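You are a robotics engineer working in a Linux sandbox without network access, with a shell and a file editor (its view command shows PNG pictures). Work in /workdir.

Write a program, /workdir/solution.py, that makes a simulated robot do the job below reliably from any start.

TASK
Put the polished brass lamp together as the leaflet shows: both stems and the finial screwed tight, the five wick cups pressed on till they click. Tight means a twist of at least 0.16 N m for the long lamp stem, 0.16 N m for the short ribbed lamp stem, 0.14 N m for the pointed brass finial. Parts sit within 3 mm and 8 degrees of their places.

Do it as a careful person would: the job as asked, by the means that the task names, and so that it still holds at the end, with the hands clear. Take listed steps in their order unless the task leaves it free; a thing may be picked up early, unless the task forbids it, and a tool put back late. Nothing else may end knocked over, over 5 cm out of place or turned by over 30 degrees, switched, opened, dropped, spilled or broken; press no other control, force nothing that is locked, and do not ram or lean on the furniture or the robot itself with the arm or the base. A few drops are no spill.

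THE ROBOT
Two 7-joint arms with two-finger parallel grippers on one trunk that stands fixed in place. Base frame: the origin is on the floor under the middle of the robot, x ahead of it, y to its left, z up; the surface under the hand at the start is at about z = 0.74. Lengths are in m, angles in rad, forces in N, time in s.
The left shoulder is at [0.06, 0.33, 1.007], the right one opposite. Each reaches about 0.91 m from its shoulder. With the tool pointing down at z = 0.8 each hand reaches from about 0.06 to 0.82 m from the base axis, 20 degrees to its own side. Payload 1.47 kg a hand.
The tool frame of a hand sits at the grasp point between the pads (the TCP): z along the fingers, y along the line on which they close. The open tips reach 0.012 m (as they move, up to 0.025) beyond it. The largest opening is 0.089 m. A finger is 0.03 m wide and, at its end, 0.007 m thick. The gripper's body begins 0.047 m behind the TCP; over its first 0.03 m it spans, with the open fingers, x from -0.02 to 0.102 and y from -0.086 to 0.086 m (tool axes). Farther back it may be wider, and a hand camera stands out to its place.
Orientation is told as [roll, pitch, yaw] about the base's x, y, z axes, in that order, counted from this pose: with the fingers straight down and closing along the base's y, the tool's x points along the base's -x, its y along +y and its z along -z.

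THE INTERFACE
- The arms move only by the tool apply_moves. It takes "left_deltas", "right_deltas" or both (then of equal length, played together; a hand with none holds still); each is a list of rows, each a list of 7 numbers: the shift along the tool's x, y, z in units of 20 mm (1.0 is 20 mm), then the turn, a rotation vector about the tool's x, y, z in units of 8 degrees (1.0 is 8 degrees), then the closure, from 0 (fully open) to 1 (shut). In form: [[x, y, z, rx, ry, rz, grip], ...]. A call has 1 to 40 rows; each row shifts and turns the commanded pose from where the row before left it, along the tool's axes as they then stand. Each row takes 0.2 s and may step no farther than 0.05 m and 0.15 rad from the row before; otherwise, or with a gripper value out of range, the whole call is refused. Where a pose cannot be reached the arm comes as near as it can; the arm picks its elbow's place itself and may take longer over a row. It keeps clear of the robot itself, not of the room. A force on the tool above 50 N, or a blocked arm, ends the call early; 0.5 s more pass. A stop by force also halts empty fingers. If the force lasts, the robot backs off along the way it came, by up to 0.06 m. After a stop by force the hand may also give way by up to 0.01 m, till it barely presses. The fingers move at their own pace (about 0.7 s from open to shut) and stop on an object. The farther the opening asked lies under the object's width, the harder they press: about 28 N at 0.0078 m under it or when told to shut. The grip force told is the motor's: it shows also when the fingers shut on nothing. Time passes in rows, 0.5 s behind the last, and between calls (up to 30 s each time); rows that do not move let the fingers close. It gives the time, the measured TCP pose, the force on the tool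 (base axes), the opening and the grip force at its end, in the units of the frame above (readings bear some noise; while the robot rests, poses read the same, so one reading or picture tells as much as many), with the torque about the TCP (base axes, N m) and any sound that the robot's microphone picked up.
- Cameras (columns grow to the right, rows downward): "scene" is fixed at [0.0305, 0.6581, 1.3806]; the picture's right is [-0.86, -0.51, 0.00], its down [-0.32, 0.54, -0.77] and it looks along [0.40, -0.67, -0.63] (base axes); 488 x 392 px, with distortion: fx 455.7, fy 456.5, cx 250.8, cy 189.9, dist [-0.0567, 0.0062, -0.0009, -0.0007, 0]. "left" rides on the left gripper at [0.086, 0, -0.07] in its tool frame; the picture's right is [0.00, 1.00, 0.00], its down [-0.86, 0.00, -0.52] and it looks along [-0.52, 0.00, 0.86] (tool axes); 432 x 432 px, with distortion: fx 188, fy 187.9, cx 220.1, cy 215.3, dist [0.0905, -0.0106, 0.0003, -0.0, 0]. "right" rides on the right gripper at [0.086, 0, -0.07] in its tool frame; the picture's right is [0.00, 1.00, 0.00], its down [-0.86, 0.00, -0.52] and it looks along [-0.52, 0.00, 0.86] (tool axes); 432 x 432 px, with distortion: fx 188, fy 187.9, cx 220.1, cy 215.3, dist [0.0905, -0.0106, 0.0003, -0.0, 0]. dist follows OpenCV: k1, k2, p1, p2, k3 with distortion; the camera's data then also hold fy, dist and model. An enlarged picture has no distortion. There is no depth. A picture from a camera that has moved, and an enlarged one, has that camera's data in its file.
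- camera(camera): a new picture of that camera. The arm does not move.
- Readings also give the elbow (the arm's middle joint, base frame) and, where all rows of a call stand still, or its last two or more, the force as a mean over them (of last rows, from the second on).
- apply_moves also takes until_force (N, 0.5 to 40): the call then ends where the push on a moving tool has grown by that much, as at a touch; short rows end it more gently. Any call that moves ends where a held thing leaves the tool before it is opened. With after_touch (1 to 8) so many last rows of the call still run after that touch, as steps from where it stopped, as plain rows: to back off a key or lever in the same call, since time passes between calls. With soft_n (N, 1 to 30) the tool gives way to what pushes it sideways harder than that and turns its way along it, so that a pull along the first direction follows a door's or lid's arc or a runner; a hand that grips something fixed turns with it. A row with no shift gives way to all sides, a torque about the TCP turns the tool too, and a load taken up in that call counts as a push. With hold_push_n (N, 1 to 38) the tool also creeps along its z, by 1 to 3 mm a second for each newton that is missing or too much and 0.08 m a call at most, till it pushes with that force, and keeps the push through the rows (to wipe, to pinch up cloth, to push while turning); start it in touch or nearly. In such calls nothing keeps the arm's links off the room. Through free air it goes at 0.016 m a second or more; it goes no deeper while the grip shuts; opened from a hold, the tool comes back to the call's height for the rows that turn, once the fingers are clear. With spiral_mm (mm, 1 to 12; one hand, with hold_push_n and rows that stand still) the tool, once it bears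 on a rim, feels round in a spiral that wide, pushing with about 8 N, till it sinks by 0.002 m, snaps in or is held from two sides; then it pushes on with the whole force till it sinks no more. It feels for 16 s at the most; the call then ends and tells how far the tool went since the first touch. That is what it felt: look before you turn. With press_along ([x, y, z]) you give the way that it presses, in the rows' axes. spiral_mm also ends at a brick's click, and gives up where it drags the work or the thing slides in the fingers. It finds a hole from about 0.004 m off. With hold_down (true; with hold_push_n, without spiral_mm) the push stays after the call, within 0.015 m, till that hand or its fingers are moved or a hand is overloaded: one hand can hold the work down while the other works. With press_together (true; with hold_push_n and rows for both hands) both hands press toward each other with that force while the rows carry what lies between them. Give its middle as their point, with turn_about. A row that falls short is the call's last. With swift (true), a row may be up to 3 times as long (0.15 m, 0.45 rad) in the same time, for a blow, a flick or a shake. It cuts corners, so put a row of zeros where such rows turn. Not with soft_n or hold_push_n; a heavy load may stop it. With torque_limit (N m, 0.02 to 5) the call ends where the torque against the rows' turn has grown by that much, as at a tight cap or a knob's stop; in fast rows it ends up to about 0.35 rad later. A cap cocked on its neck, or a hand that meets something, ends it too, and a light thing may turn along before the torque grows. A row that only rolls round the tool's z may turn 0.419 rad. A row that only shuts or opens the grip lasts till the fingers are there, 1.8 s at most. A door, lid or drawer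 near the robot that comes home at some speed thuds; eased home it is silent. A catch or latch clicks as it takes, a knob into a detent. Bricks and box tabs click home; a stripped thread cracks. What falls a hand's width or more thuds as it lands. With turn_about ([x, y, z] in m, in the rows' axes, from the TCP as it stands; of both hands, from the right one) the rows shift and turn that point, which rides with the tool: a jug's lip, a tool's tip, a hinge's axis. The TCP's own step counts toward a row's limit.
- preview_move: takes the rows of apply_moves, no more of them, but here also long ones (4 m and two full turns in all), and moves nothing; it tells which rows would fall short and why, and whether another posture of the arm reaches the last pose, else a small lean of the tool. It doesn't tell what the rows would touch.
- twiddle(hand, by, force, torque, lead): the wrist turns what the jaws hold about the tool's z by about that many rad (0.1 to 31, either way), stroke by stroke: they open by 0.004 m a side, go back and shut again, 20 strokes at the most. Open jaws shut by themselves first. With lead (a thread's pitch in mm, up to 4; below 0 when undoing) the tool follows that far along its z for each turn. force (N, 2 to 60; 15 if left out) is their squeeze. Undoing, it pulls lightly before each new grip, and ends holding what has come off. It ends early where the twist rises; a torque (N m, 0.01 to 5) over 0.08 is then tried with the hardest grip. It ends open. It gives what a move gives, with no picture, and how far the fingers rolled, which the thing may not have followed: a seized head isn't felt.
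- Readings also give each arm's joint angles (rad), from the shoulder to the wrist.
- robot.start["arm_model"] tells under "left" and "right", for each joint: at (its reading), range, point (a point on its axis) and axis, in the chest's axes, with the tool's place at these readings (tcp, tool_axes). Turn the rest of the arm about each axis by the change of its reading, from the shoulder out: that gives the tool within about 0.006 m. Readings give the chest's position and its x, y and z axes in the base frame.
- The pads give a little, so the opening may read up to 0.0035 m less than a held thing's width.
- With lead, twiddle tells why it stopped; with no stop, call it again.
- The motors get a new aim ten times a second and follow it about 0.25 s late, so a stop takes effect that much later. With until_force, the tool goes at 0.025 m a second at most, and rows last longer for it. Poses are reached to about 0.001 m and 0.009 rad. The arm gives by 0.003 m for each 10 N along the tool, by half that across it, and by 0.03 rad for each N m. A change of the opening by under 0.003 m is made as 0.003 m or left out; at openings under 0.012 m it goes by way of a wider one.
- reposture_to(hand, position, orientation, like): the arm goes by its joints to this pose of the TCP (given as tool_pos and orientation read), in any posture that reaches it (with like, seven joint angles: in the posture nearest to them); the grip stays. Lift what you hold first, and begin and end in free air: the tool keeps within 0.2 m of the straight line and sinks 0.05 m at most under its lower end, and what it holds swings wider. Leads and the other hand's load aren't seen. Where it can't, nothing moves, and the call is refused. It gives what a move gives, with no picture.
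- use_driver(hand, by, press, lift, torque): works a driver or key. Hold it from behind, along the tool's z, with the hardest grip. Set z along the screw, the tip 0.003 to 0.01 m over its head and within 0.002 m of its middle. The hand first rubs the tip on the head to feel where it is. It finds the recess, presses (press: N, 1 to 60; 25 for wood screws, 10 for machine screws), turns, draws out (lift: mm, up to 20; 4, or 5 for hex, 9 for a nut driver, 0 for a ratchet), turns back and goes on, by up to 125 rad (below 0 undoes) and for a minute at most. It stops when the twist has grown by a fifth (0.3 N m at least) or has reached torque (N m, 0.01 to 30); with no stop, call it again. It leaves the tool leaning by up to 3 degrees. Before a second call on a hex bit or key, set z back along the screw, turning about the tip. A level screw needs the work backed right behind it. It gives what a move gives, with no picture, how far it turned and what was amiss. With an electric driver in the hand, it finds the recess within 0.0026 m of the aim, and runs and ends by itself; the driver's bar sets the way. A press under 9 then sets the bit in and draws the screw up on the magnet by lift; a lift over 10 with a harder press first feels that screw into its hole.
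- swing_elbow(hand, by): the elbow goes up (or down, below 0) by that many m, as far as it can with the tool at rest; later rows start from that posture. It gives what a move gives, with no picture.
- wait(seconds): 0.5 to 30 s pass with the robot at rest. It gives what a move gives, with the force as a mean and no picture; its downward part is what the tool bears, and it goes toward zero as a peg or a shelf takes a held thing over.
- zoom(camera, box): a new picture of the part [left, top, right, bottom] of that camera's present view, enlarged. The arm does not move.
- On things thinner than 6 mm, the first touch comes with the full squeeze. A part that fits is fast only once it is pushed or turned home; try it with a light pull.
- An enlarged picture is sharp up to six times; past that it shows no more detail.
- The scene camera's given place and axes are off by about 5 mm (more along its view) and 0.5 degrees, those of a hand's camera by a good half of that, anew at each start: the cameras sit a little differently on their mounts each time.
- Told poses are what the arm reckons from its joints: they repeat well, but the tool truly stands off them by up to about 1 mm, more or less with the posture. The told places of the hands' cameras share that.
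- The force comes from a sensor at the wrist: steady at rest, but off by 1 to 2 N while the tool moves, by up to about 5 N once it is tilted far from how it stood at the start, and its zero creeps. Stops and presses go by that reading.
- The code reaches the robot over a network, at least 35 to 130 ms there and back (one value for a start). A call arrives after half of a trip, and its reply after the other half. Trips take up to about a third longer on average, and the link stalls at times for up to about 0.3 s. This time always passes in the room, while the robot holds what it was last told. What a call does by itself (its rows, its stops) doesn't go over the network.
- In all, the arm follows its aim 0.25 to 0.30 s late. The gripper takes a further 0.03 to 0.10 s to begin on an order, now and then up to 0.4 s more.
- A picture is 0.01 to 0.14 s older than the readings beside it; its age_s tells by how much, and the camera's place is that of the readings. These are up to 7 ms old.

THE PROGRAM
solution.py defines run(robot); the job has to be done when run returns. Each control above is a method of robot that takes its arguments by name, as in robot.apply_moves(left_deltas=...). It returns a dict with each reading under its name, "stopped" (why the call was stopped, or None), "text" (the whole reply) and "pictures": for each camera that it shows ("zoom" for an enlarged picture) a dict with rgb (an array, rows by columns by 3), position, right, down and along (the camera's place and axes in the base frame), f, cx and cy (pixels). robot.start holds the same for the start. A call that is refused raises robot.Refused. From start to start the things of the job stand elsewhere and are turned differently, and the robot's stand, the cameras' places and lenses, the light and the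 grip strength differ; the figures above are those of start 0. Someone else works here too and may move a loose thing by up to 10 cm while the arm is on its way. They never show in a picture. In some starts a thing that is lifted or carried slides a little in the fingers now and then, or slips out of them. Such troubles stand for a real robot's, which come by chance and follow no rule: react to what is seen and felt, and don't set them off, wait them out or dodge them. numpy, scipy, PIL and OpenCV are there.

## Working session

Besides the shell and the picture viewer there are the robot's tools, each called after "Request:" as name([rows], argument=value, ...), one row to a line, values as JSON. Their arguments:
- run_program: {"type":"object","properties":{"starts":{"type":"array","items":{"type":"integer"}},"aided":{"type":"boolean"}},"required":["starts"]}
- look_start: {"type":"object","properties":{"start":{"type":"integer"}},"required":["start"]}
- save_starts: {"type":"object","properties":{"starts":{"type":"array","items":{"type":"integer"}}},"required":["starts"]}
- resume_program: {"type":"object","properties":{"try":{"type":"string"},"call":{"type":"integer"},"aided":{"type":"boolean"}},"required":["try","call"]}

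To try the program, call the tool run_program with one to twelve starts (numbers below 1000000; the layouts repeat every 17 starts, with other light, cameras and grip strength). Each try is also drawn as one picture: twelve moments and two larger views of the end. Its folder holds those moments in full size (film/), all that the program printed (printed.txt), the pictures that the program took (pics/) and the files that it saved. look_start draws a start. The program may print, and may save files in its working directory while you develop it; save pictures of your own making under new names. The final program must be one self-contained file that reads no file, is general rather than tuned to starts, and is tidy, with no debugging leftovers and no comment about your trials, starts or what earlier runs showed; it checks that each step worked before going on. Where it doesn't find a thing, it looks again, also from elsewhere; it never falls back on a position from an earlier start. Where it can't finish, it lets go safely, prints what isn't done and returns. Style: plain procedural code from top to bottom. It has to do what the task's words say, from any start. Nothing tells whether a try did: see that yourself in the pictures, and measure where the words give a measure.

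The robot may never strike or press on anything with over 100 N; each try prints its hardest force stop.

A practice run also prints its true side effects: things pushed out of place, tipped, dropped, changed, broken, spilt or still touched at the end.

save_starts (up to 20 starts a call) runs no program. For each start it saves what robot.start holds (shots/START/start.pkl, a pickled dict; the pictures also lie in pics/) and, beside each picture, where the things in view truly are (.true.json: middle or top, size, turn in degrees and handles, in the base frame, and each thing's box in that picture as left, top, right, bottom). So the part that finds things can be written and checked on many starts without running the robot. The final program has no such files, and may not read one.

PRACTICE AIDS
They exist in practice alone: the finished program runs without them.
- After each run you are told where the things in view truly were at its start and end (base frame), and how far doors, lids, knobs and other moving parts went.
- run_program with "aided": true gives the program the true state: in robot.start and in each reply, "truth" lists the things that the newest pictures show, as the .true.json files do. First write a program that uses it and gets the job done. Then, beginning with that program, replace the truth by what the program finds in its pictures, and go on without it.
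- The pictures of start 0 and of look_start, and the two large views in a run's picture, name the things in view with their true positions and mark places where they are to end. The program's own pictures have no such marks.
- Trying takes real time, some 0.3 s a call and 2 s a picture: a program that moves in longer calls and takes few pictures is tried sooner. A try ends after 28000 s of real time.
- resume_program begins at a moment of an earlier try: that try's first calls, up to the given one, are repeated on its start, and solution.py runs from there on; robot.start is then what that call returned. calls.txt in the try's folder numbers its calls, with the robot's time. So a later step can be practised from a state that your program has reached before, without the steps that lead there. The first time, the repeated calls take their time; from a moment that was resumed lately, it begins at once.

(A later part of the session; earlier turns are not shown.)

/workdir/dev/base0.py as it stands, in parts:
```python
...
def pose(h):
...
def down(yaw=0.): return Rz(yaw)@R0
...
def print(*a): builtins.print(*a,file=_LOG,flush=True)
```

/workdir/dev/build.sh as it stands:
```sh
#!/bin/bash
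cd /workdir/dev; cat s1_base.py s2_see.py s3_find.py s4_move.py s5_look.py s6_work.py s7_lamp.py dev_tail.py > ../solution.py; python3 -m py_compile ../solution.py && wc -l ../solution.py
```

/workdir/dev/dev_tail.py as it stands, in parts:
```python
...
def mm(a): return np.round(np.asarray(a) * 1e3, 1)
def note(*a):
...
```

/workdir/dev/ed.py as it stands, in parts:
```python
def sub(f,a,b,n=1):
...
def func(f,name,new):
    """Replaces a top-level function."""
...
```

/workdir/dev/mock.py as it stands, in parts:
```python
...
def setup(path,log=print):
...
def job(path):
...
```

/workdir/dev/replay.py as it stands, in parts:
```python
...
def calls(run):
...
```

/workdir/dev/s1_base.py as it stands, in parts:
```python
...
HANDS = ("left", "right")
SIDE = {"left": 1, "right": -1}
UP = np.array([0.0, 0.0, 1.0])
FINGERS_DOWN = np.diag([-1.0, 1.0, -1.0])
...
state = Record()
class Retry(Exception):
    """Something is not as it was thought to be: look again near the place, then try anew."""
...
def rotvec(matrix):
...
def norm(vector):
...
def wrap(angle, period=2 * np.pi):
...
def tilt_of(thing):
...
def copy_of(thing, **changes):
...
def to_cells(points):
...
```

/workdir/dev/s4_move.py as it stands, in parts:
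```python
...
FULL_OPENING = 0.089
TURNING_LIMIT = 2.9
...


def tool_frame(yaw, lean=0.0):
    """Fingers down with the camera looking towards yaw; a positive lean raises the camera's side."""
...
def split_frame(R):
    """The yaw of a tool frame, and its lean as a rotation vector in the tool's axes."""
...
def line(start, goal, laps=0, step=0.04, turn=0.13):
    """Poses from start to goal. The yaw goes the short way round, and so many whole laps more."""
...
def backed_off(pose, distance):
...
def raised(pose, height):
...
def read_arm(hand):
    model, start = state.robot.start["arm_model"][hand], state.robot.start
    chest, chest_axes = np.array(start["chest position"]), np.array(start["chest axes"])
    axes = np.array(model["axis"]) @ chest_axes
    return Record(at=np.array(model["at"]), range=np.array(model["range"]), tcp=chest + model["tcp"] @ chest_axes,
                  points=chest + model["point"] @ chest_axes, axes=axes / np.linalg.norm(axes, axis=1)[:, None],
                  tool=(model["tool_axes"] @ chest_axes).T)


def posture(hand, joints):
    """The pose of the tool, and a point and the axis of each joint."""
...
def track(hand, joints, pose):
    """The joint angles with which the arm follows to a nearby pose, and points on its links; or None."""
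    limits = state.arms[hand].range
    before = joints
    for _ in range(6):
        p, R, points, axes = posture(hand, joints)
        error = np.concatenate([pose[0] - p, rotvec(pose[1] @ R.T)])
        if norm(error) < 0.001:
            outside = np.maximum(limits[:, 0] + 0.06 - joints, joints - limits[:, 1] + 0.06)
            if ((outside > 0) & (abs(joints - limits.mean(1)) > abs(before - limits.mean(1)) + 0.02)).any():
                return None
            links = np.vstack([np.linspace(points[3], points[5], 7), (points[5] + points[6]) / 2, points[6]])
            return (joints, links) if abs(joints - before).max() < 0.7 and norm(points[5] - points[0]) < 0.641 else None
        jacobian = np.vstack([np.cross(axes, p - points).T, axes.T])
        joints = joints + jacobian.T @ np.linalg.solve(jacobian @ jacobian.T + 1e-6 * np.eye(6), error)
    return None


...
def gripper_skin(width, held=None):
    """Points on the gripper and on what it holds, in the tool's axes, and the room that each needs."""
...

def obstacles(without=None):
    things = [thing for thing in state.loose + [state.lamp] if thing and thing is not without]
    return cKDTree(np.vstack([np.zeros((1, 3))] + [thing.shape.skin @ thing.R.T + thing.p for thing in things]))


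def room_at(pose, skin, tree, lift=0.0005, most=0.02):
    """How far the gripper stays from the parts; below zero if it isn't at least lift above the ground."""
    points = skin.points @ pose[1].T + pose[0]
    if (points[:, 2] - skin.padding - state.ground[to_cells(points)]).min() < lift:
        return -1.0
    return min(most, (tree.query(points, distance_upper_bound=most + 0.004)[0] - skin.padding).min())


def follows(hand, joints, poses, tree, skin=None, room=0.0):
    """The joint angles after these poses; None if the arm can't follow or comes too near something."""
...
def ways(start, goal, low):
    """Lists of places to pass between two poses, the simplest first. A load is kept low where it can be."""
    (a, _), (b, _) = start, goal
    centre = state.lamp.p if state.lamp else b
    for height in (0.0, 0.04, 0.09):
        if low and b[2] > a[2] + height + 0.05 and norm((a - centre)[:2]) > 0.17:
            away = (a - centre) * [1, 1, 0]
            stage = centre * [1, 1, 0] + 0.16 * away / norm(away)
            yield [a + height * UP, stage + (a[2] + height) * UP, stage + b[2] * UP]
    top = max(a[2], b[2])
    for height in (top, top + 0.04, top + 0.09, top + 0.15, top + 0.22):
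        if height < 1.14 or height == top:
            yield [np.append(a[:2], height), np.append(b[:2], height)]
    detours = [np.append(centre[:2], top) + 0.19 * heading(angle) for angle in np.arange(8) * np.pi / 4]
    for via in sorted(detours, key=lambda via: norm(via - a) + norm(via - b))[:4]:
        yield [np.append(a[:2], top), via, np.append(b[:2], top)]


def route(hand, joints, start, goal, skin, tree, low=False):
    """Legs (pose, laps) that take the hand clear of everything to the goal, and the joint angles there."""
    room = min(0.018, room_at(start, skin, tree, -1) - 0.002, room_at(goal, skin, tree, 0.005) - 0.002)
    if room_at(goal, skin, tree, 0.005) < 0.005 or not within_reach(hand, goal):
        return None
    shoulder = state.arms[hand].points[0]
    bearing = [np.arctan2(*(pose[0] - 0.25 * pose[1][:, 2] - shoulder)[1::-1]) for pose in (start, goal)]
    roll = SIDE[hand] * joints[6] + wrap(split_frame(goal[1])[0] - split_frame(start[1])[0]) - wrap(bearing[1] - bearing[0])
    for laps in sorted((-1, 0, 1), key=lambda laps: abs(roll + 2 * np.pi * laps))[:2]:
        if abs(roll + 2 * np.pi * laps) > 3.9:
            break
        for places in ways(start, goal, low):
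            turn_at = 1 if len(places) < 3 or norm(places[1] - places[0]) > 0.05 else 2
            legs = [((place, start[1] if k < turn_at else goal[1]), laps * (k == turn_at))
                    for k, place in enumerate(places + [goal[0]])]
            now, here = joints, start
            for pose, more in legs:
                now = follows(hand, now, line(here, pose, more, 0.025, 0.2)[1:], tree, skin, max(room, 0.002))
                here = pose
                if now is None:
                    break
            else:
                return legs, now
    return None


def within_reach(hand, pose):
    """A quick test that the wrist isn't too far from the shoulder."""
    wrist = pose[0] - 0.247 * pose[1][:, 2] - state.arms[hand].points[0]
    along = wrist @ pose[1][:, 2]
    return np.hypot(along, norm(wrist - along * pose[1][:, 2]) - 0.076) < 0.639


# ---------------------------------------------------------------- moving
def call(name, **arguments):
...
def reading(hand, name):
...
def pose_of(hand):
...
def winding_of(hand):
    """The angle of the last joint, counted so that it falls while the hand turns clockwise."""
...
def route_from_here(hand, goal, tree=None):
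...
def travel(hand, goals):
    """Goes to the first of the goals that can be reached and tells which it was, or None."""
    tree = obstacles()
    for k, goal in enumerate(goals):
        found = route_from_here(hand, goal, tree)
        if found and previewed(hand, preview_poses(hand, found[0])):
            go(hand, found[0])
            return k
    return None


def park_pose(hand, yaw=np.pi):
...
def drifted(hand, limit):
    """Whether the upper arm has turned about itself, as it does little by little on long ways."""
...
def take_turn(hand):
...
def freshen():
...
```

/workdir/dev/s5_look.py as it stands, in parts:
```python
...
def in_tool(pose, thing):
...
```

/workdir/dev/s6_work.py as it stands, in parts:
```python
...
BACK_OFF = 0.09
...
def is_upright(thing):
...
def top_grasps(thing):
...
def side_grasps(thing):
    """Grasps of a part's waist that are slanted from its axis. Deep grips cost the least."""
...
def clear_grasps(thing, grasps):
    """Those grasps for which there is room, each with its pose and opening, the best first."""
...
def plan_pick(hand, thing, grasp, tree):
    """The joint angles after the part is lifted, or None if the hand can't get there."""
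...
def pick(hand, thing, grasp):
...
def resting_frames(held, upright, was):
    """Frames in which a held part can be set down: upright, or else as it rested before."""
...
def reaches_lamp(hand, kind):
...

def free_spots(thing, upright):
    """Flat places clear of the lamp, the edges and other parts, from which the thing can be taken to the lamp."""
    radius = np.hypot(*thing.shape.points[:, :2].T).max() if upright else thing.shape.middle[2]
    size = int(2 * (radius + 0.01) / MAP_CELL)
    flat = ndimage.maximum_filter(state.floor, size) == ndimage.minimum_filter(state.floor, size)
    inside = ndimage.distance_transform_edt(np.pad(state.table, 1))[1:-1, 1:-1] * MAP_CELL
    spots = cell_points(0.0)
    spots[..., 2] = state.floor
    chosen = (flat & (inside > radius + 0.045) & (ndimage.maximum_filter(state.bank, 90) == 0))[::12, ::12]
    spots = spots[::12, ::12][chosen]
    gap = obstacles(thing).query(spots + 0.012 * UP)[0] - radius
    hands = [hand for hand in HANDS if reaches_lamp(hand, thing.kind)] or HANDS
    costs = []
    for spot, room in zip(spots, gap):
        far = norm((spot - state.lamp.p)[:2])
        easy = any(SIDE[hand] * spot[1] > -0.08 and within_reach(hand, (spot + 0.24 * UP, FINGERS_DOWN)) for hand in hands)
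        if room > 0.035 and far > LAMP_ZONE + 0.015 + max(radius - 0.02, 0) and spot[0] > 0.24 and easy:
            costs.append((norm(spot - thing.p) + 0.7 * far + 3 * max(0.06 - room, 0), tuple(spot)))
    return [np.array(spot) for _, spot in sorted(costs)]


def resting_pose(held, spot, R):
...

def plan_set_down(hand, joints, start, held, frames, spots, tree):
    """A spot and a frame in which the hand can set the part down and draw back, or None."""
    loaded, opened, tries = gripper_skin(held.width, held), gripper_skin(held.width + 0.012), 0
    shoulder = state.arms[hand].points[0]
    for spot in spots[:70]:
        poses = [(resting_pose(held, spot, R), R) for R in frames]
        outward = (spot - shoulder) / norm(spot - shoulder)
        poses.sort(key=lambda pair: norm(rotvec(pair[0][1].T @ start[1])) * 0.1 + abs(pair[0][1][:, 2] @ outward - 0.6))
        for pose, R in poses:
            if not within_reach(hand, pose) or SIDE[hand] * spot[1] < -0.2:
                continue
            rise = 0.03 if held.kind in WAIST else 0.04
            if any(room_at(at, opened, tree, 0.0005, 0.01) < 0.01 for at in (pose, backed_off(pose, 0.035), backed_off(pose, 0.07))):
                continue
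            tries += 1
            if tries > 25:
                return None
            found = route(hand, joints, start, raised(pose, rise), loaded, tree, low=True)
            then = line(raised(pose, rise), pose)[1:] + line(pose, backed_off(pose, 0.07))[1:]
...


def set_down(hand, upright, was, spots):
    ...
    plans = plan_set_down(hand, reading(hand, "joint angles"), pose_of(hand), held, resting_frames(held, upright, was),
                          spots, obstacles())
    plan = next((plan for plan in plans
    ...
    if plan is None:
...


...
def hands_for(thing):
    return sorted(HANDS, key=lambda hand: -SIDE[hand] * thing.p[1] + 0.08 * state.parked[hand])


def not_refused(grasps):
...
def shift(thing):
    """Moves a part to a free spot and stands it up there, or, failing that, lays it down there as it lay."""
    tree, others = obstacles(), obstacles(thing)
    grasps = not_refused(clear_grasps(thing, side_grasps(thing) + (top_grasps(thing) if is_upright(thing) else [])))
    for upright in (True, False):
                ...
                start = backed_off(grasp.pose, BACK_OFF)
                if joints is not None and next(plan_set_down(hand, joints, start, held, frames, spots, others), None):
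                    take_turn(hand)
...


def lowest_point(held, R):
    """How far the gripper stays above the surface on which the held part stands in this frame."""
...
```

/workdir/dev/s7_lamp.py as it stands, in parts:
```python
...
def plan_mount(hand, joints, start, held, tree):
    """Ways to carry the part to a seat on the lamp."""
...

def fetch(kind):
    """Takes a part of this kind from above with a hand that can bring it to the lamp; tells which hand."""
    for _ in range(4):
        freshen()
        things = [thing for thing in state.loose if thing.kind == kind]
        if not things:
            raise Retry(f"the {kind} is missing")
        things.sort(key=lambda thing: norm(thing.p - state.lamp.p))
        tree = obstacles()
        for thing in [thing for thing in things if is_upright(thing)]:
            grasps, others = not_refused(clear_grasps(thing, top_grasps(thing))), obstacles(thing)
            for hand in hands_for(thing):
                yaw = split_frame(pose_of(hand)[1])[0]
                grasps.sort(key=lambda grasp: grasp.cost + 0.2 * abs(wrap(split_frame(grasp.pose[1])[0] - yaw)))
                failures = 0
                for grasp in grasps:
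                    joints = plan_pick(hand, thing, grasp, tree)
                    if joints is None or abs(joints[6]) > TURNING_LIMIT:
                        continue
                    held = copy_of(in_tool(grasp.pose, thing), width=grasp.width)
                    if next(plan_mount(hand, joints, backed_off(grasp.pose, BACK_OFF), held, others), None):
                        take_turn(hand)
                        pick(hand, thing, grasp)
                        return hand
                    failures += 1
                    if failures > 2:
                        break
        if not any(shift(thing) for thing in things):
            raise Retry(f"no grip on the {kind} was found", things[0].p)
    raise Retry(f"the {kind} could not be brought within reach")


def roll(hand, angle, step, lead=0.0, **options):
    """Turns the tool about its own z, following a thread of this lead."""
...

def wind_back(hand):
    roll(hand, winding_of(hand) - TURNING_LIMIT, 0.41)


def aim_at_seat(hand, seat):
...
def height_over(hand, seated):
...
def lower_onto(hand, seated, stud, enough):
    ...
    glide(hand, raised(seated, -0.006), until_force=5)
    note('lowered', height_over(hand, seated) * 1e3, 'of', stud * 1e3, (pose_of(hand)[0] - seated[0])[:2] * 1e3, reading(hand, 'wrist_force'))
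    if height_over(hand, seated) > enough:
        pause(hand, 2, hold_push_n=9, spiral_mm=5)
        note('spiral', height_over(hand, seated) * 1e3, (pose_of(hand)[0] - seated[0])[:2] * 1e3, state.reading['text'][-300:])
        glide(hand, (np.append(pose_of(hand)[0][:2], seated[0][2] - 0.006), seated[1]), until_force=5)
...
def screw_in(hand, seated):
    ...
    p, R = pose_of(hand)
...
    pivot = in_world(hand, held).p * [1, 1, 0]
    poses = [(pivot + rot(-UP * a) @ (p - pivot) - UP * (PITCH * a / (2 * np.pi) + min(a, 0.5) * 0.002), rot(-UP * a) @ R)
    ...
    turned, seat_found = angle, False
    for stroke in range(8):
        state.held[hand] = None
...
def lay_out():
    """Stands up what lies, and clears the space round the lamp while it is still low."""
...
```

```bash
cd /workdir/dev && sed -i 's/^PARK_JOINTS = .*/PARK_JOINTS = [-0.56, -0.55, 0.0, 2.25, 0.0, 1.45, -0.56]/' s4_move.py && grep -n "PARK_JOINTS\|def freshen\|raise_elbow" s*.py && time python3 -m cProfile -o /tmp/prof -c 2>/dev/null; cat > d2.py <<'EOF'
from mock import *
import cProfile,pstats
pr=cProfile.Profile(); pr.enable(); print(job(sys.argv[1])); pr.disable()
import io; o=io.StringIO(); pstats.Stats(pr,stream=o).sort_stats('cumtime').print_stats(22); print('\n'.join(l[:120] for l in o.getvalue().split('\n')[6:30]))
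EOF
timeout 500 python3 d2.py snaps/L0/s.pkl
```

```text
s4_move.py:5:PARK_JOINTS = [-0.56, -0.55, 0.0, 2.25, 0.0, 1.45, -0.56]
s4_move.py:309:                 like=PARK_JOINTS)
s4_move.py:324:def freshen():
L0 cpu 7 robot 38: ~l l:short(t1.6 s1.03 f1 d10) >[ 0.36 -0.17] !Trying again: the left hand found no way out !Trying again: the left hand found no way out !Trying again: the left hand found no way out !Trying again: the left hand found no way out !Trying again: the left hand found no way out !Trying again: the left hand found no way out !Trying again: the left hand found no way out !Trying again: the left hand found no way out !STUCK the left hand found no way out
        1    0.000    0.000    8.346    8.346 /workdir/dev/mock.py:80(job)
        1    0.000    0.000    7.386    7.386 s7_lamp.py:302(assemble)
        1    0.000    0.000    7.386    7.386 s7_lamp.py:253(persist)
        8    0.000    0.000    7.385    0.923 s7_lamp.py:284(lay_out)
       38    0.010    0.000    5.919    0.156 s4_move.py:150(route)
      449    0.126    0.000    5.470    0.012 s4_move.py:116(follows)
       10    0.000    0.000    5.458    0.546 s4_move.py:283(travel)
        9    0.000    0.000    5.351    0.595 s4_move.py:324(freshen)
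       10    0.000    0.000    5.351    0.535 s4_move.py:298(park)
       34    0.001    0.000    5.116    0.150 s4_move.py:277(route_from_here)
     3793    0.317    0.000    3.502    0.001 s4_move.py:59(track)
     4106    2.068    0.001    2.431    0.001 s4_move.py:108(room_at)
 1241/544    0.002    0.000    2.035    0.004 {built-in method builtins.any}
        2    0.000    0.000    2.034    1.017 s7_lamp.py:289(<genexpr>)
        1    0.000    0.000    2.034    2.034 s6_work.py:282(shift)
    12553    1.032    0.000    1.877    0.000 s4_move.py:48(posture)
   114914    0.997    0.000    0.997    0.000 {Rodrigues}
        1    0.000    0.000    0.960    0.960 /workdir/dev/mock.py:56(setup)
        1    0.001    0.001    0.938    0.938 /workdir/dev/mock.py:7(load)
   102249    0.074    0.000    0.910    0.000 s1_base.py:70(rot)
    422/7    0.007    0.000    0.904    0.129 {built-in method builtins.exec}
        1    0.000    0.000    0.903    0.903 s1_base.py:1(<module>)


real	0m0.138s
user	0m0.059s
sys	0m0.032s
```

```bash
cd /workdir/dev && cat > d1.py <<'EOF'
from mock import *
g=setup('/tmp/snap_128.pkl'); st=g['state']; globals().update({k:v for k,v in g.items() if k!='print'})
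try: lay_out()
except Retry as e: print(e)
h='left'; start=pose_of(h); q=reading(h,'joint angles'); print(start[0],split_frame(start[1]),q)
T=g['track']
def t(hand,joints,pose):
    r=T(hand,joints,pose)
    if r is None: print('  fail at',joints,pose[0],'%.2f'%split_frame(pose[1])[0],split_frame(pose[1])[1])
    return r
g['track']=t
print(route_from_here(h,park_pose(h)))
EOF
python3 d1.py | head -30
```

```text
~l
l:short(t1.6 s1.03 f1 d10)
>[ 0.36 -0.17]
the left hand found no way out
[ 0.33 -0.1   0.81] (1.963495041246946, array([ 0.  ,  1.03, -0.  ])) [-0.51  1.09  1.25  2.44 -2.91  0.54  1.78]
  fail at [-2.29  0.29  2.99  2.24 -2.35 -0.39  2.13] [ 0.33 -0.03  1.07] 2.10 [ 0.    0.91 -0.  ]
  fail at [-2.22  0.25  2.97  2.09 -2.43 -0.45  2.24] [ 0.33 -0.05  1.11] 2.06 [ 0.    0.95 -0.  ]
  fail at [-1.63  0.26  2.39  2.28 -1.97 -0.26  1.62] [ 0.33 -0.08  1.07] 2.08 [ 0.    0.93 -0.  ]
  fail at [-1.63  0.26  2.39  2.28 -1.97 -0.26  1.62] [ 0.34 -0.08  1.07] 2.05 [ 0.    0.95 -0.  ]
  fail at [-1.63  0.26  2.39  2.28 -1.97 -0.26  1.62] [ 0.32 -0.09  1.07] 2.11 [ 0.   0.9 -0. ]
  fail at [-1.63  0.26  2.39  2.28 -1.97 -0.26  1.62] [ 0.35 -0.08  1.07] 2.05 [ 0.    0.96 -0.  ]
None
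```

```bash
cd /workdir/dev && python3 - <<'EOF'
from ed import *
sub('s4_move.py','TURNING_LIMIT = 2.9\n','TURNING_LIMIT = 2.9\n# Within these joint angles the arm stays free to move on.\nCOMFORT = np.array([1.9, 3.2, 1.3, 3.2, 2.5, 3.2, 3.2])\n')
sub('s4_move.py','''range=np.array(model["range"]), tcp=chest + model["tcp"] @ chest_axes,
                  points=chest + model["point"] @ chest_axes, axes=axes / np.linalg.norm(axes, axis=1)[:, None],
                  tool=(model["tool_axes"] @ chest_axes).T)''','''range=np.array(model["range"]), tcp=chest + model["tcp"] @ chest_axes,
                  points=chest + model["point"] @ chest_axes, axes=axes / np.linalg.norm(axes, axis=1)[:, None],
                  tool=(model["tool_axes"] @ chest_axes).T)''')
sub('s4_move.py','''    limits = state.arms[hand].range
''','''    limits = np.clip(state.arms[hand].range, -COMFORT[:, None], COMFORT[:, None])
''')
func('s4_move.py','room_at','''
def room_at(pose, skin, tree, lift=0.0005, most=0.02):
    """How far the gripper stays from the parts; below zero if it isn't at least lift above the ground."""
    points = skin.points @ pose[1].T + pose[0]
    if (points[:, 2] - skin.padding - state.ground[to_cells(points)]).min() < lift:
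        return -1.0
    near = ((points > tree.mins - 0.025) & (points < tree.maxes + 0.025)).all(1)
    return (tree.query(points[near], distance_upper_bound=most + 0.004)[0] - skin.padding[near]).min(initial=most)
''')
sub('s4_move.py','''def obstacles(without=None):
    things = [thing for thing in state.loose + [state.lamp] if thing and thing is not without]
''','''def obstacles(without=None, more=()):
    things = [thing for thing in [*state.loose, state.lamp, *more] if thing and thing is not without]
''')
func('s4_move.py','route','''
def route(hand, joints, start, goal, skin, tree, low=False):
    """Legs (pose, laps) that take the hand clear of everything to the goal, and the joint angles there."""
    room = min(0.018, room_at(start, skin, tree, -1) - 0.002, room_at(goal, skin, tree, 0.005) - 0.002)
    if room_at(goal, skin, tree, 0.005) < 0.005 or not within_reach(hand, goal):
        return None
    shoulder = state.arms[hand].points[0]
    bearing = [np.arctan2(*(pose[0] - 0.25 * pose[1][:, 2] - shoulder)[1::-1]) for pose in (start, goal)]
    yaws = [split_frame(pose[1])[0] for pose in (start, goal)]
    winding = SIDE[hand] * (joints[6] + joints[4] * np.cos(joints[5])) + wrap(yaws[1] - yaws[0]) - wrap(bearing[1] - bearing[0])
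    # The hand either changes its lean on the way across, or crosses with its fingers straight down.
    turns = [(start[1], goal[1])]
    if min(start[1][2, 2], goal[1][2, 2]) > -1.1 and max(start[1][2, 2], goal[1][2, 2]) > -0.9:
        turns.append((tool_frame(yaws[0]), tool_frame(yaws[1])))
    for laps in sorted((-1, 0, 1), key=lambda laps: abs(winding + 2 * np.pi * laps))[:2]:
        if abs(winding + 2 * np.pi * laps) > 4.2:
            break
        for places in ways(start, goal, low):
            for before, after in turns:
                turn_at = 1 if len(places) < 3 or norm(places[1] - places[0]) > 0.05 else 2
                legs = [((place, before if k < turn_at else after), laps * (k == turn_at))
                        for k, place in enumerate(places)] + [(goal, 0)]
                now, here = joints, start
                for pose, more in legs:
                    now = follows(hand, now, line(here, pose, more, 0.025, 0.2)[1:], tree, skin, max(room, 0.002))
                    here = pose
                    if now is None:
                        break
                else:
                    return legs, now
    return None
''')
sub('s4_move.py','if min(start[1][2, 2], goal[1][2, 2]) > -1.1 and max(start[1][2, 2], goal[1][2, 2]) > -0.9:','if max(start[1][2, 2], goal[1][2, 2]) > -0.9:')
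func('s4_move.py','park','''
def way_out(hand, joints, start, skin, tree):
    yaw = split_frame(start[1])[0]
    return any(route(hand, joints, start, park_pose(hand, yaw), skin, tree) for yaw in (np.pi, yaw))


def park(hand):
    """Takes the hand up and out to its own side, and there puts the arm into its freest posture."""
    if state.parked[hand]:
        return
    p, R = pose_of(hand)
    yaw = split_frame(R)[0]
    goals = [park_pose(hand, yaw) for yaw in (np.pi, yaw, yaw + 1, yaw - 1)]
    goals += [(np.append(p[:2] + [0, SIDE[hand] * aside], 1.13), R) for aside in (0.2, 0.1, 0)]
    reached = travel(hand, goals)
    if reached is None:
        raise Retry(f"the {hand} hand found no way out")
    if reached > 0 or drifted(hand, 0.3):
        try:
            call("reposture_to", hand=hand, position=park_pose(hand)[0].tolist(), orientation=[0, 0, np.pi],
                 like=PARK_JOINTS)
        except state.robot.Refused:
            if reached > 3:
                raise Retry(f"the {hand} hand found no way out")
        note('reposture', hand, reached, reading(hand, 'joint angles'))
    state.parked[hand] = True
''')
sub('s6_work.py','0.08 * state.parked[hand]','0.05 * state.parked[hand]')
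func('s6_work.py','plan_set_down','''
def plan_set_down(hand, joints, start, held, frames, spots, without=None):
    """Yields spots and frames in which the hand can set the part down and get away again."""
    loaded, opened, tries = gripper_skin(held.width, held), gripper_skin(held.width + 0.013), 0
    shoulder, tree = state.arms[hand].points[0], obstacles(without)
    for spot in [spot for spot in spots if SIDE[hand] * spot[1] > -0.1][:70]:
        poses = [(resting_pose(held, spot, R), R) for R in frames]
        outward = (spot - shoulder) / norm(spot - shoulder)
        poses.sort(key=lambda pair: norm(rotvec(pair[0][1].T @ start[1])) * 0.1 + abs(pair[0][1][:, 2] @ outward - 0.6))
        poses = (pair for pair in poses if within_reach(hand, pair[0]) and all(
            room_at(backed_off(pair[0], back), opened, tree, 0.0005, 0.01) >= 0.01 for back in (0, 0.035, 0.07)))
        for (pose, R), _ in zip(poses, range(5)):
            tries += 1
            if tries > 30:
                return
            above, away = raised(pose, 0.035), backed_off(pose, 0.07)
            found = route(hand, joints, start, above, loaded, tree, low=True)
            after = follows(hand, found[1], line(above, pose)[1:] + line(pose, away)[1:], tree) if found else None
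            placed = copy_of(held, p=pose[0] + pose[1] @ held.p, R=R)
            if after is not None and way_out(hand, after, away, opened, obstacles(without, [placed])):
                yield Record(spot=spot, R=R, legs=found[0], pose=pose)
''')
sub('s6_work.py','''                          spots, obstacles())''','''                          spots)''')
sub('s6_work.py','frames, spots, others), None)','frames, spots, thing), None)')
sub('s6_work.py','    tree, others = obstacles(), obstacles(thing)\n','    tree = obstacles()\n')
EOF
timeout 550 python3 d2.py snaps/L0/s.pkl
```

```text
L0 cpu 1 robot 0: !Trying again: the left hand found no way out !Trying again: the left hand found no way out !Trying again: the left hand found no way out !Trying again: the left hand found no way out !Trying again: the left hand found no way out !Trying again: the left hand found no way out !Trying again: the left hand found no way out !Trying again: the left hand found no way out !STUCK the left hand found no way out
        1    0.000    0.000    2.673    2.673 /workdir/dev/mock.py:80(job)
        1    0.000    0.000    1.452    1.452 s7_lamp.py:302(assemble)
        1    0.000    0.000    1.452    1.452 s7_lamp.py:253(persist)
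        8    0.000    0.000    1.452    0.181 s7_lamp.py:284(lay_out)
        8    0.000    0.000    1.452    0.181 s4_move.py:343(freshen)
        8    0.000    0.000    1.452    0.181 s4_move.py:312(park)
        8    0.000    0.000    1.448    0.181 s4_move.py:292(travel)
        1    0.001    0.001    1.221    1.221 /workdir/dev/mock.py:56(setup)
       56    0.001    0.000    1.193    0.021 s4_move.py:286(route_from_here)
        1    0.001    0.001    1.193    1.193 /workdir/dev/mock.py:7(load)
    422/7    0.012    0.000    1.150    0.164 {built-in method builtins.exec}
        1    0.000    0.000    1.150    1.150 s1_base.py:1(<module>)
    511/3    0.005    0.000    1.111    0.370 <frozen importlib._bootstrap>:1349(_find_and_load)
    509/3    0.007    0.000    1.110    0.370 <frozen importlib._bootstrap>:1304(_find_and_load_unlocked)
       56    0.015    0.000    1.109    0.020 s4_move.py:153(route)
    485/3    0.003    0.000    1.107    0.369 <frozen importlib._bootstrap>:911(_load_unlocked)
    396/3    0.002    0.000    1.107    0.369 <frozen importlib._bootstrap_external>:1017(exec_module)
   1220/6    0.005    0.000    1.106    0.184 <frozen importlib._bootstrap>:480(_call_with_frames_removed)
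  358/156    0.007    0.000    0.937    0.006 <frozen importlib._bootstrap>:1398(_handle_fromlist)
5421/3406    0.004    0.000    0.884    0.000 {built-in method builtins.hasattr}
```

```bash
cd /workdir/dev && cat > d1.py <<'EOF'
from mock import *
g=setup('/tmp/snap_128.pkl'); st=g['state']; globals().update({k:v for k,v in g.items() if k!='print'})
h='left'; start=pose_of(h); q=reading(h,'joint angles'); print(start[0],split_frame(start[1]),q)
T=g['track']
def t(hand,joints,pose):
    r=T(hand,joints,pose)
    if r is None: print('  fail at',joints,pose[0],'%.2f'%split_frame(pose[1])[0],split_frame(pose[1])[1])
    return r
g['track']=t
print(route_from_here(h,park_pose(h)))
from replay import calls
for i,(n,k,r) in enumerate(calls('012_start17')):
    if n=='apply_moves' and i<160 and 'left_deltas' in k and len(k['left_deltas'])>3: print(i,np.array(r['left_tool_pos']),'%.2f'%r['left_orientation'][2],np.array(r['left_joint angles']))
EOF
python3 d1.py | head -40
```

```text
[ 0.38 -0.01  0.92] (0.5245174493519722, array([ 0.,  0., -0.])) [-0.5   0.14  1.35  2.14 -0.16  0.97 -1.68]
  fail at [-0.5   0.14  1.35  2.14 -0.16  0.97 -1.68] [ 0.38 -0.01  0.94] 0.52 [ 0.  0. -0.]
  fail at [-0.5   0.14  1.35  2.14 -0.16  0.97 -1.68] [ 0.38 -0.01  0.94] 0.52 [ 0.  0. -0.]
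  fail at [-0.5   0.14  1.35  2.14 -0.16  0.97 -1.68] [ 0.38 -0.01  0.94] 0.52 [ 0.  0. -0.]
  fail at [-0.5   0.14  1.35  2.14 -0.16  0.97 -1.68] [ 0.38 -0.01  0.94] 0.52 [ 0.  0. -0.]
  fail at [-0.5   0.14  1.35  2.14 -0.16  0.97 -1.68] [ 0.38 -0.01  0.94] 0.52 [ 0.  0. -0.]
  fail at [-0.5   0.14  1.35  2.14 -0.16  0.97 -1.68] [ 0.38 -0.01  0.94] 0.52 [ 0.  0. -0.]
None
8 [0.32 0.31 1.06] 0.50 [ 0.04 -0.76  0.03  2.4   0.02  1.49 -2.59]
18 [0.31 0.09 1.04] 0.00 [ 0.3  -0.49  0.38  2.26  0.18  1.35 -2.55]
28 [0.54 0.12 1.05] 0.20 [ 0.16  0.17  0.27  1.6  -0.04  1.38 -2.5 ]
37 [0.47 0.14 1.05] -3.14 [ 0.19 -0.1   0.24  1.91  0.02  1.33  0.42]
48 [0.5  0.32 1.05] -1.57 [-0.11 -0.12 -0.02  1.95  0.3   1.36  1.36]
58 [0.33 0.5  1.07] -1.58 [-0.3  -0.55 -0.19  2.24 -0.1   1.45  1.11]
102 [0.39 0.02 1.07] -1.57 [-0.08 -0.12  0.77  1.84  0.09  1.39  2.24]
103 [0.4  0.02 0.92] -1.58 [-0.05  0.01  0.8   2.17 -0.01  0.96  2.32]
112 [ 0.41 -0.01  0.92] 2.61 [-0.13  0.19  0.94  2.04 -0.18  1.    0.37]
121 [ 0.38 -0.01  0.92] 0.53 [-0.5   0.14  1.35  2.14 -0.16  0.97 -1.68]
131 [ 0.47 -0.06  0.92] -2.23 [0.05 0.46 0.59 1.75 0.4  1.09 1.3 ]
147 [ 0.47 -0.06  0.86] -2.24 [0.07 0.55 0.58 1.81 0.38 0.95 1.25]
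150 [ 0.34 -0.16  0.86] 2.72 [ 0.98  0.32  0.25  2.2  -1.79  0.74  2.33]
```

```bash
cd /workdir/dev && sed -i 's/^COMFORT = .*/COMFORT = np.array([2.6, 3.2, 2.6, 3.2, 2.6, 3.2, 3.2])/' s4_move.py && sed -i 's/print_stats(22)/print_stats(14)/' d2.py && timeout 550 python3 d2.py snaps/L0/s.pkl
```

```text
L0 cpu 239 robot 462: ~l r:short(t1.6 s1.03 f1 d10) >[ 0.36 -0.17] ~r l:long(t1.6 s1.16 f1 d12) >[0.6  0.16] ~l r:cup >[ 0.26 -0.08] r:cup(t1.1 s0.88 f1 d12) >[ 0.48 -0.36] ~r r:finial(t1.6 s1.14 f1 d8) >[ 0.31 -0.36] l:dish r:bead l:long l:ring l:bead r:short !SHORT right [-1.51 -0.14  2.21  1.86  0.12  1.2  -3.19] ~r r:cup r:cup ~r r:cup r:cup !Trying again: no grip on the cup was found !Trying again: no grip on the cup was found !Trying again: no grip on the cup was found !Trying again: no grip on the cup was found !Trying again: no grip on the cup was found !Trying again: no grip on the cup was found !Trying again: no grip on the cup was found !Trying again: no grip on the cup was found !STUCK no grip on the cup was found
        1    0.000    0.000  241.306  241.306 /workdir/dev/mock.py:80(job)
        1    0.000    0.000  240.281  240.281 s7_lamp.py:302(assemble)
       12    0.001    0.000  240.281   20.023 s7_lamp.py:253(persist)
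       18    0.000    0.000  232.609   12.923 s7_lamp.py:305(<lambda>)
       18    0.001    0.000  232.609   12.923 s7_lamp.py:298(mount)
       18    0.004    0.000  230.413   12.801 s7_lamp.py:60(fetch)
     1283    0.332    0.000  213.262    0.166 s4_move.py:153(route)
     1215    0.026    0.000  210.988    0.174 s6_work.py:74(plan_pick)
    15110    5.595    0.000  200.220    0.013 s4_move.py:119(follows)
37929/8890    0.033    0.000  152.011    0.017 {built-in method builtins.any}
       13    0.016    0.001  151.995   11.692 s6_work.py:281(shift)
   168039   13.609    0.000  145.021    0.001 s4_move.py:61(track)
       16    0.001    0.000  144.669    9.042 s7_lamp.py:87(<genexpr>)
   489705   40.035    0.000   73.823    0.000 s4_move.py:50(posture)
```

```bash
cd /workdir/dev && cat > d1.py <<'EOF'
from mock import *
g=setup('/tmp/snap_128.pkl'); st=g['state']; globals().update({k:v for k,v in g.items() if k!='print'})
h='right'; q=np.array(PARK_JOINTS); start=posture(h,q)[:2]; print(posture(h,q)[2])
for x,y in [(0.235,-0.302),(0.21,-0.33),(0.21,-0.2),(0.27,-0.33)]:
    q=np.array(PARK_JOINTS); here=start
    for z in (1.07,0.88,0.785):
        goal=(np.array([x,y,z]),tool_frame(np.pi))
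        for pose in line(here,goal,0,0.025)[1:]:
            r=track(h,q,pose)
            if r is None: print('  fail',pose[0],q); break
            q=r[0]
        here=goal; print(x,y,z,q,r and r[1][:,2].min(), r and (r[1][:,2]-0.055-st.wide_ground[to_cells(r[1])]).min())
EOF
python3 d1.py | head -40
```

```text
[[ 0.06 -0.33  1.01]
 [ 0.06 -0.33  1.01]
 [-0.07 -0.25  1.26]
 [-0.03 -0.27  1.28]
 [ 0.26 -0.46  1.32]
 [ 0.26 -0.46  1.32]
 [ 0.33 -0.5   1.22]]
0.235 -0.302 1.07 [-0.42 -1.12  0.26  2.49  0.24  1.76 -0.25] 1.1799948055457148 0.38541387626638746
0.235 -0.302 0.88 [-0.28 -1.25  0.48  3.06  0.47  1.32 -0.24] 1.029795921735462 0.22321502774208424
  fail [ 0.23 -0.3   0.86] [-0.28 -1.25  0.48  3.06  0.47  1.32 -0.24]
0.235 -0.302 0.785 [-0.28 -1.25  0.48  3.06  0.47  1.32 -0.24] None None
0.21 -0.33 1.07 [-0.45 -1.19  0.18  2.52  0.17  1.8  -0.35] 1.163513811019576 0.36893288174024863
  fail [ 0.21 -0.33  0.88] [-0.36 -1.42  0.32  3.05  0.32  1.5  -0.33]
0.21 -0.33 0.88 [-0.36 -1.42  0.32  3.05  0.32  1.5  -0.33] None None
  fail [ 0.21 -0.33  0.86] [-0.36 -1.42  0.32  3.05  0.32  1.5  -0.33]
0.21 -0.33 0.785 [-0.36 -1.42  0.32  3.05  0.32  1.5  -0.33] None None
0.21 -0.2 1.07 [-0.33 -1.21  0.46  2.43  0.45  1.85 -0.03] 1.1538777709635384 0.35929684168421105
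0.21 -0.2 0.88 [-0.16 -1.39  0.84  2.96  0.82  1.51 -0.02] 1.0297948282805667 0.22321393428718894
0.21 -0.2 0.785 [-0.12 -1.2   1.27  3.09  1.25  1.22 -0.06] 0.9347895774922708 0.12820868349889303
0.27 -0.33 1.07 [-0.44 -0.98  0.24  2.45  0.2   1.65 -0.29] 1.2135540245304113 0.41321907464181784
0.27 -0.33 0.88 [-0.36 -0.98  0.39  2.99  0.36  1.12 -0.29] 1.0297953699006466 0.22321447590726884
  fail [ 0.27 -0.33  0.81] [-0.33 -0.85  0.45  3.08  0.43  0.9  -0.3 ]
0.27 -0.33 0.785 [-0.33 -0.85  0.45  3.08  0.43  0.9  -0.3 ] None None
```

```bash
cd /workdir/dev && python3 - <<'EOF'
from ed import *
func('s4_move.py','within_reach','''
def within_reach(hand, pose):
    """A quick test that the wrist is neither too far from the shoulder nor too near it."""
    wrist = pose[0] - 0.247 * pose[1][:, 2] - state.arms[hand].points[0]
    along = wrist @ pose[1][:, 2]
    return 0.19 < np.hypot(along, norm(wrist - along * pose[1][:, 2]) - 0.076) < 0.639
''')
sub('s4_move.py','''    for height in (top, top + 0.04, top + 0.09, top + 0.15, top + 0.22):
        if height < 1.14 or height == top:
''','''    for height in (top, top + 0.04, top - 0.06, top + 0.09, top - 0.12, top + 0.15, top - 0.17, top + 0.22):
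        if min(a[2], b[2]) < height < 1.14 or height == top:
''')
sub('s4_move.py','TURNING_LIMIT = 2.9','TURNING_LIMIT = 2.75')
sub('s6_work.py','def free_spots(thing, upright):','def free_spots(thing, upright, takers=HANDS):')
sub('s6_work.py','''[hand for hand in HANDS if reaches_lamp(hand, thing.kind)] or HANDS''','''[hand for hand in takers if reaches_lamp(hand, thing.kind)] or HANDS''')
sub('s6_work.py','''        easy = any(SIDE[hand] * spot[1] > -0.08 and within_reach(hand, (spot + 0.24 * UP, FINGERS_DOWN)) for hand in hands)
''','''        easy = any(SIDE[hand] * spot[1] > -0.12 and within_reach(hand, (spot + 0.24 * UP, FINGERS_DOWN))
                   and within_reach(hand, (spot * [0.9, 1, 1] + 0.03 * UP, FINGERS_DOWN)) for hand in hands)
''')
sub('s6_work.py','SIDE[hand] * spot[1] > -0.1][:70]','SIDE[hand] * spot[1] > -0.14][:70]')
func('s6_work.py','shift','''
def shift(thing, takers=HANDS):
    """Moves a part to a free spot and stands it up there, or, failing that, lays it down there as it lay."""
    tree = obstacles()
    grasps = not_refused(clear_grasps(thing, side_grasps(thing) + (top_grasps(thing) if is_upright(thing) else [])))
    for upright in (True, False)[:2 - is_upright(thing)]:
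        spots = free_spots(thing, upright, takers)
        suited = [grasp for grasp in grasps if not upright or (grasp.flip > 0 and grasp.slant < 1.35)]
        suited.sort(key=lambda grasp: grasp.cost + (2 * grasp.slant if upright else abs(grasp.slant - tilt_of(thing))))
        failures = []
        for grasp, hand in [(grasp, hand) for grasp in suited for hand in hands_for(thing) if spots]:
            held = copy_of(in_tool(grasp.pose, thing), width=grasp.width)
            frames = resting_frames(held, upright, thing)
            way = (hand, round(grasp.slant, 1), grasp.flip)
            if failures.count(way) > 2 or not within_reach(hand, grasp.pose) or lowest_point(held, frames[0]) < 0.0005:
                continue
            joints = plan_pick(hand, thing, grasp, tree)
            start = backed_off(grasp.pose, BACK_OFF)
            if joints is not None and next(plan_set_down(hand, joints, start, held, frames, spots, thing), None):
                take_turn(hand)
                pick(hand, thing, grasp)
                if not set_down(hand, upright, thing, spots):
                    raise Retry(f"no place was found for the {thing.kind}")
                return True
            failures += [way] * (1 if is_upright(thing) and joints is None else 2)
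    return False
''')
func('s7_lamp.py','fetch','''
def fetch(kind):
    """Takes a part of this kind from above with a hand that can bring it to the lamp; tells which hand."""
    for _ in range(4):
        freshen()
        things = [thing for thing in state.loose if thing.kind == kind]
        if not things:
            raise Retry(f"the {kind} is missing")
        things.sort(key=lambda thing: norm(thing.p - state.lamp.p))
        tree, unable = obstacles(), set()
        for thing in [thing for thing in things if is_upright(thing)]:
            grasps, others = not_refused(clear_grasps(thing, top_grasps(thing))), obstacles(thing)
            for hand in hands_for(thing):
                yaw = split_frame(pose_of(hand)[1])[0]
                grasps.sort(key=lambda grasp: grasp.cost + 0.2 * abs(wrap(split_frame(grasp.pose[1])[0] - yaw)))
                for grasp in grasps[:8] if hand not in unable else []:
                    joints = plan_pick(hand, thing, grasp, tree)
                    if joints is None or abs(joints[6]) > TURNING_LIMIT:
                        continue
                    held = copy_of(in_tool(grasp.pose, thing), width=grasp.width)
                    if next(plan_mount(hand, joints, backed_off(grasp.pose, BACK_OFF), held, others), None):
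                        take_turn(hand)
                        pick(hand, thing, grasp)
                        return hand
                    unable.add(hand)
                    break
        if not any(shift(thing, [hand for hand in HANDS if hand not in unable]) for thing in things):
            raise Retry(f"no grip on the {kind} was found", things[0].p)
    raise Retry(f"the {kind} could not be brought within reach")
''')
EOF
timeout 550 python3 mock.py snaps/L0/s.pkl; ./build.sh
```

```text
L0 cpu 20 robot 563: ~l r:short(t1.6 s1.03 f1 d10) >[ 0.36 -0.17] ~r l:long(t1.6 s1.16 f1 d12) >[0.6  0.16] ~l r:cup >[ 0.26 -0.08] r:cup(t1.1 s0.88 f1 d12) >[ 0.48 -0.36] ~r r:finial(t1.6 s1.14 f1 d8) >[ 0.38 -0.29] l:dish r:bead ~r l:long r:ring l:bead r:short !SHORT right [-1.5  -0.15  2.19  1.86  0.13  1.2  -3.08] ~r r:cup r:cup ~r l:cup ~l l:cup r:cup r:bowl r:finial !SHORT right [ 0.2   0.09  0.58  1.7  -0.05  1.37 -3.1 ]
1801 ../solution.py
```

```bash
cd /workdir/dev && python3 - <<'EOF'
from ed import *
func('s7_lamp.py','wind_back','''
def wind_back(hand):
    roll(hand, 0.9 * (winding_of(hand) - TURNING_LIMIT), 0.41)
''')
sub('s7_lamp.py','angle = winding_of(hand) + TURNING_LIMIT - 0.1','angle = 0.9 * (winding_of(hand) + TURNING_LIMIT)')
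sub('s7_lamp.py','            angle = winding_of(hand) + TURNING_LIMIT\n','            angle = 0.9 * (winding_of(hand) + TURNING_LIMIT)\n')
sub('s7_lamp.py','for stroke in range(8):','for stroke in range(9):')
sub('s7_lamp.py',"height_over(hand, seated) * 1e3","mm(height_over(hand, seated))",0)
sub('s7_lamp.py',"(pose_of(hand)[0] - seated[0])[:2] * 1e3","mm(pose_of(hand)[0] - seated[0])[:2]",0)
sub('s7_lamp.py',", state.reading['text'][-300:])",", state.reading['stopped'], [k for k in state.reading['text'].split('\\n') if 'spiral' in k or 'touch' in k])")
EOF
./build.sh
```

```text
1801 ../solution.py
```

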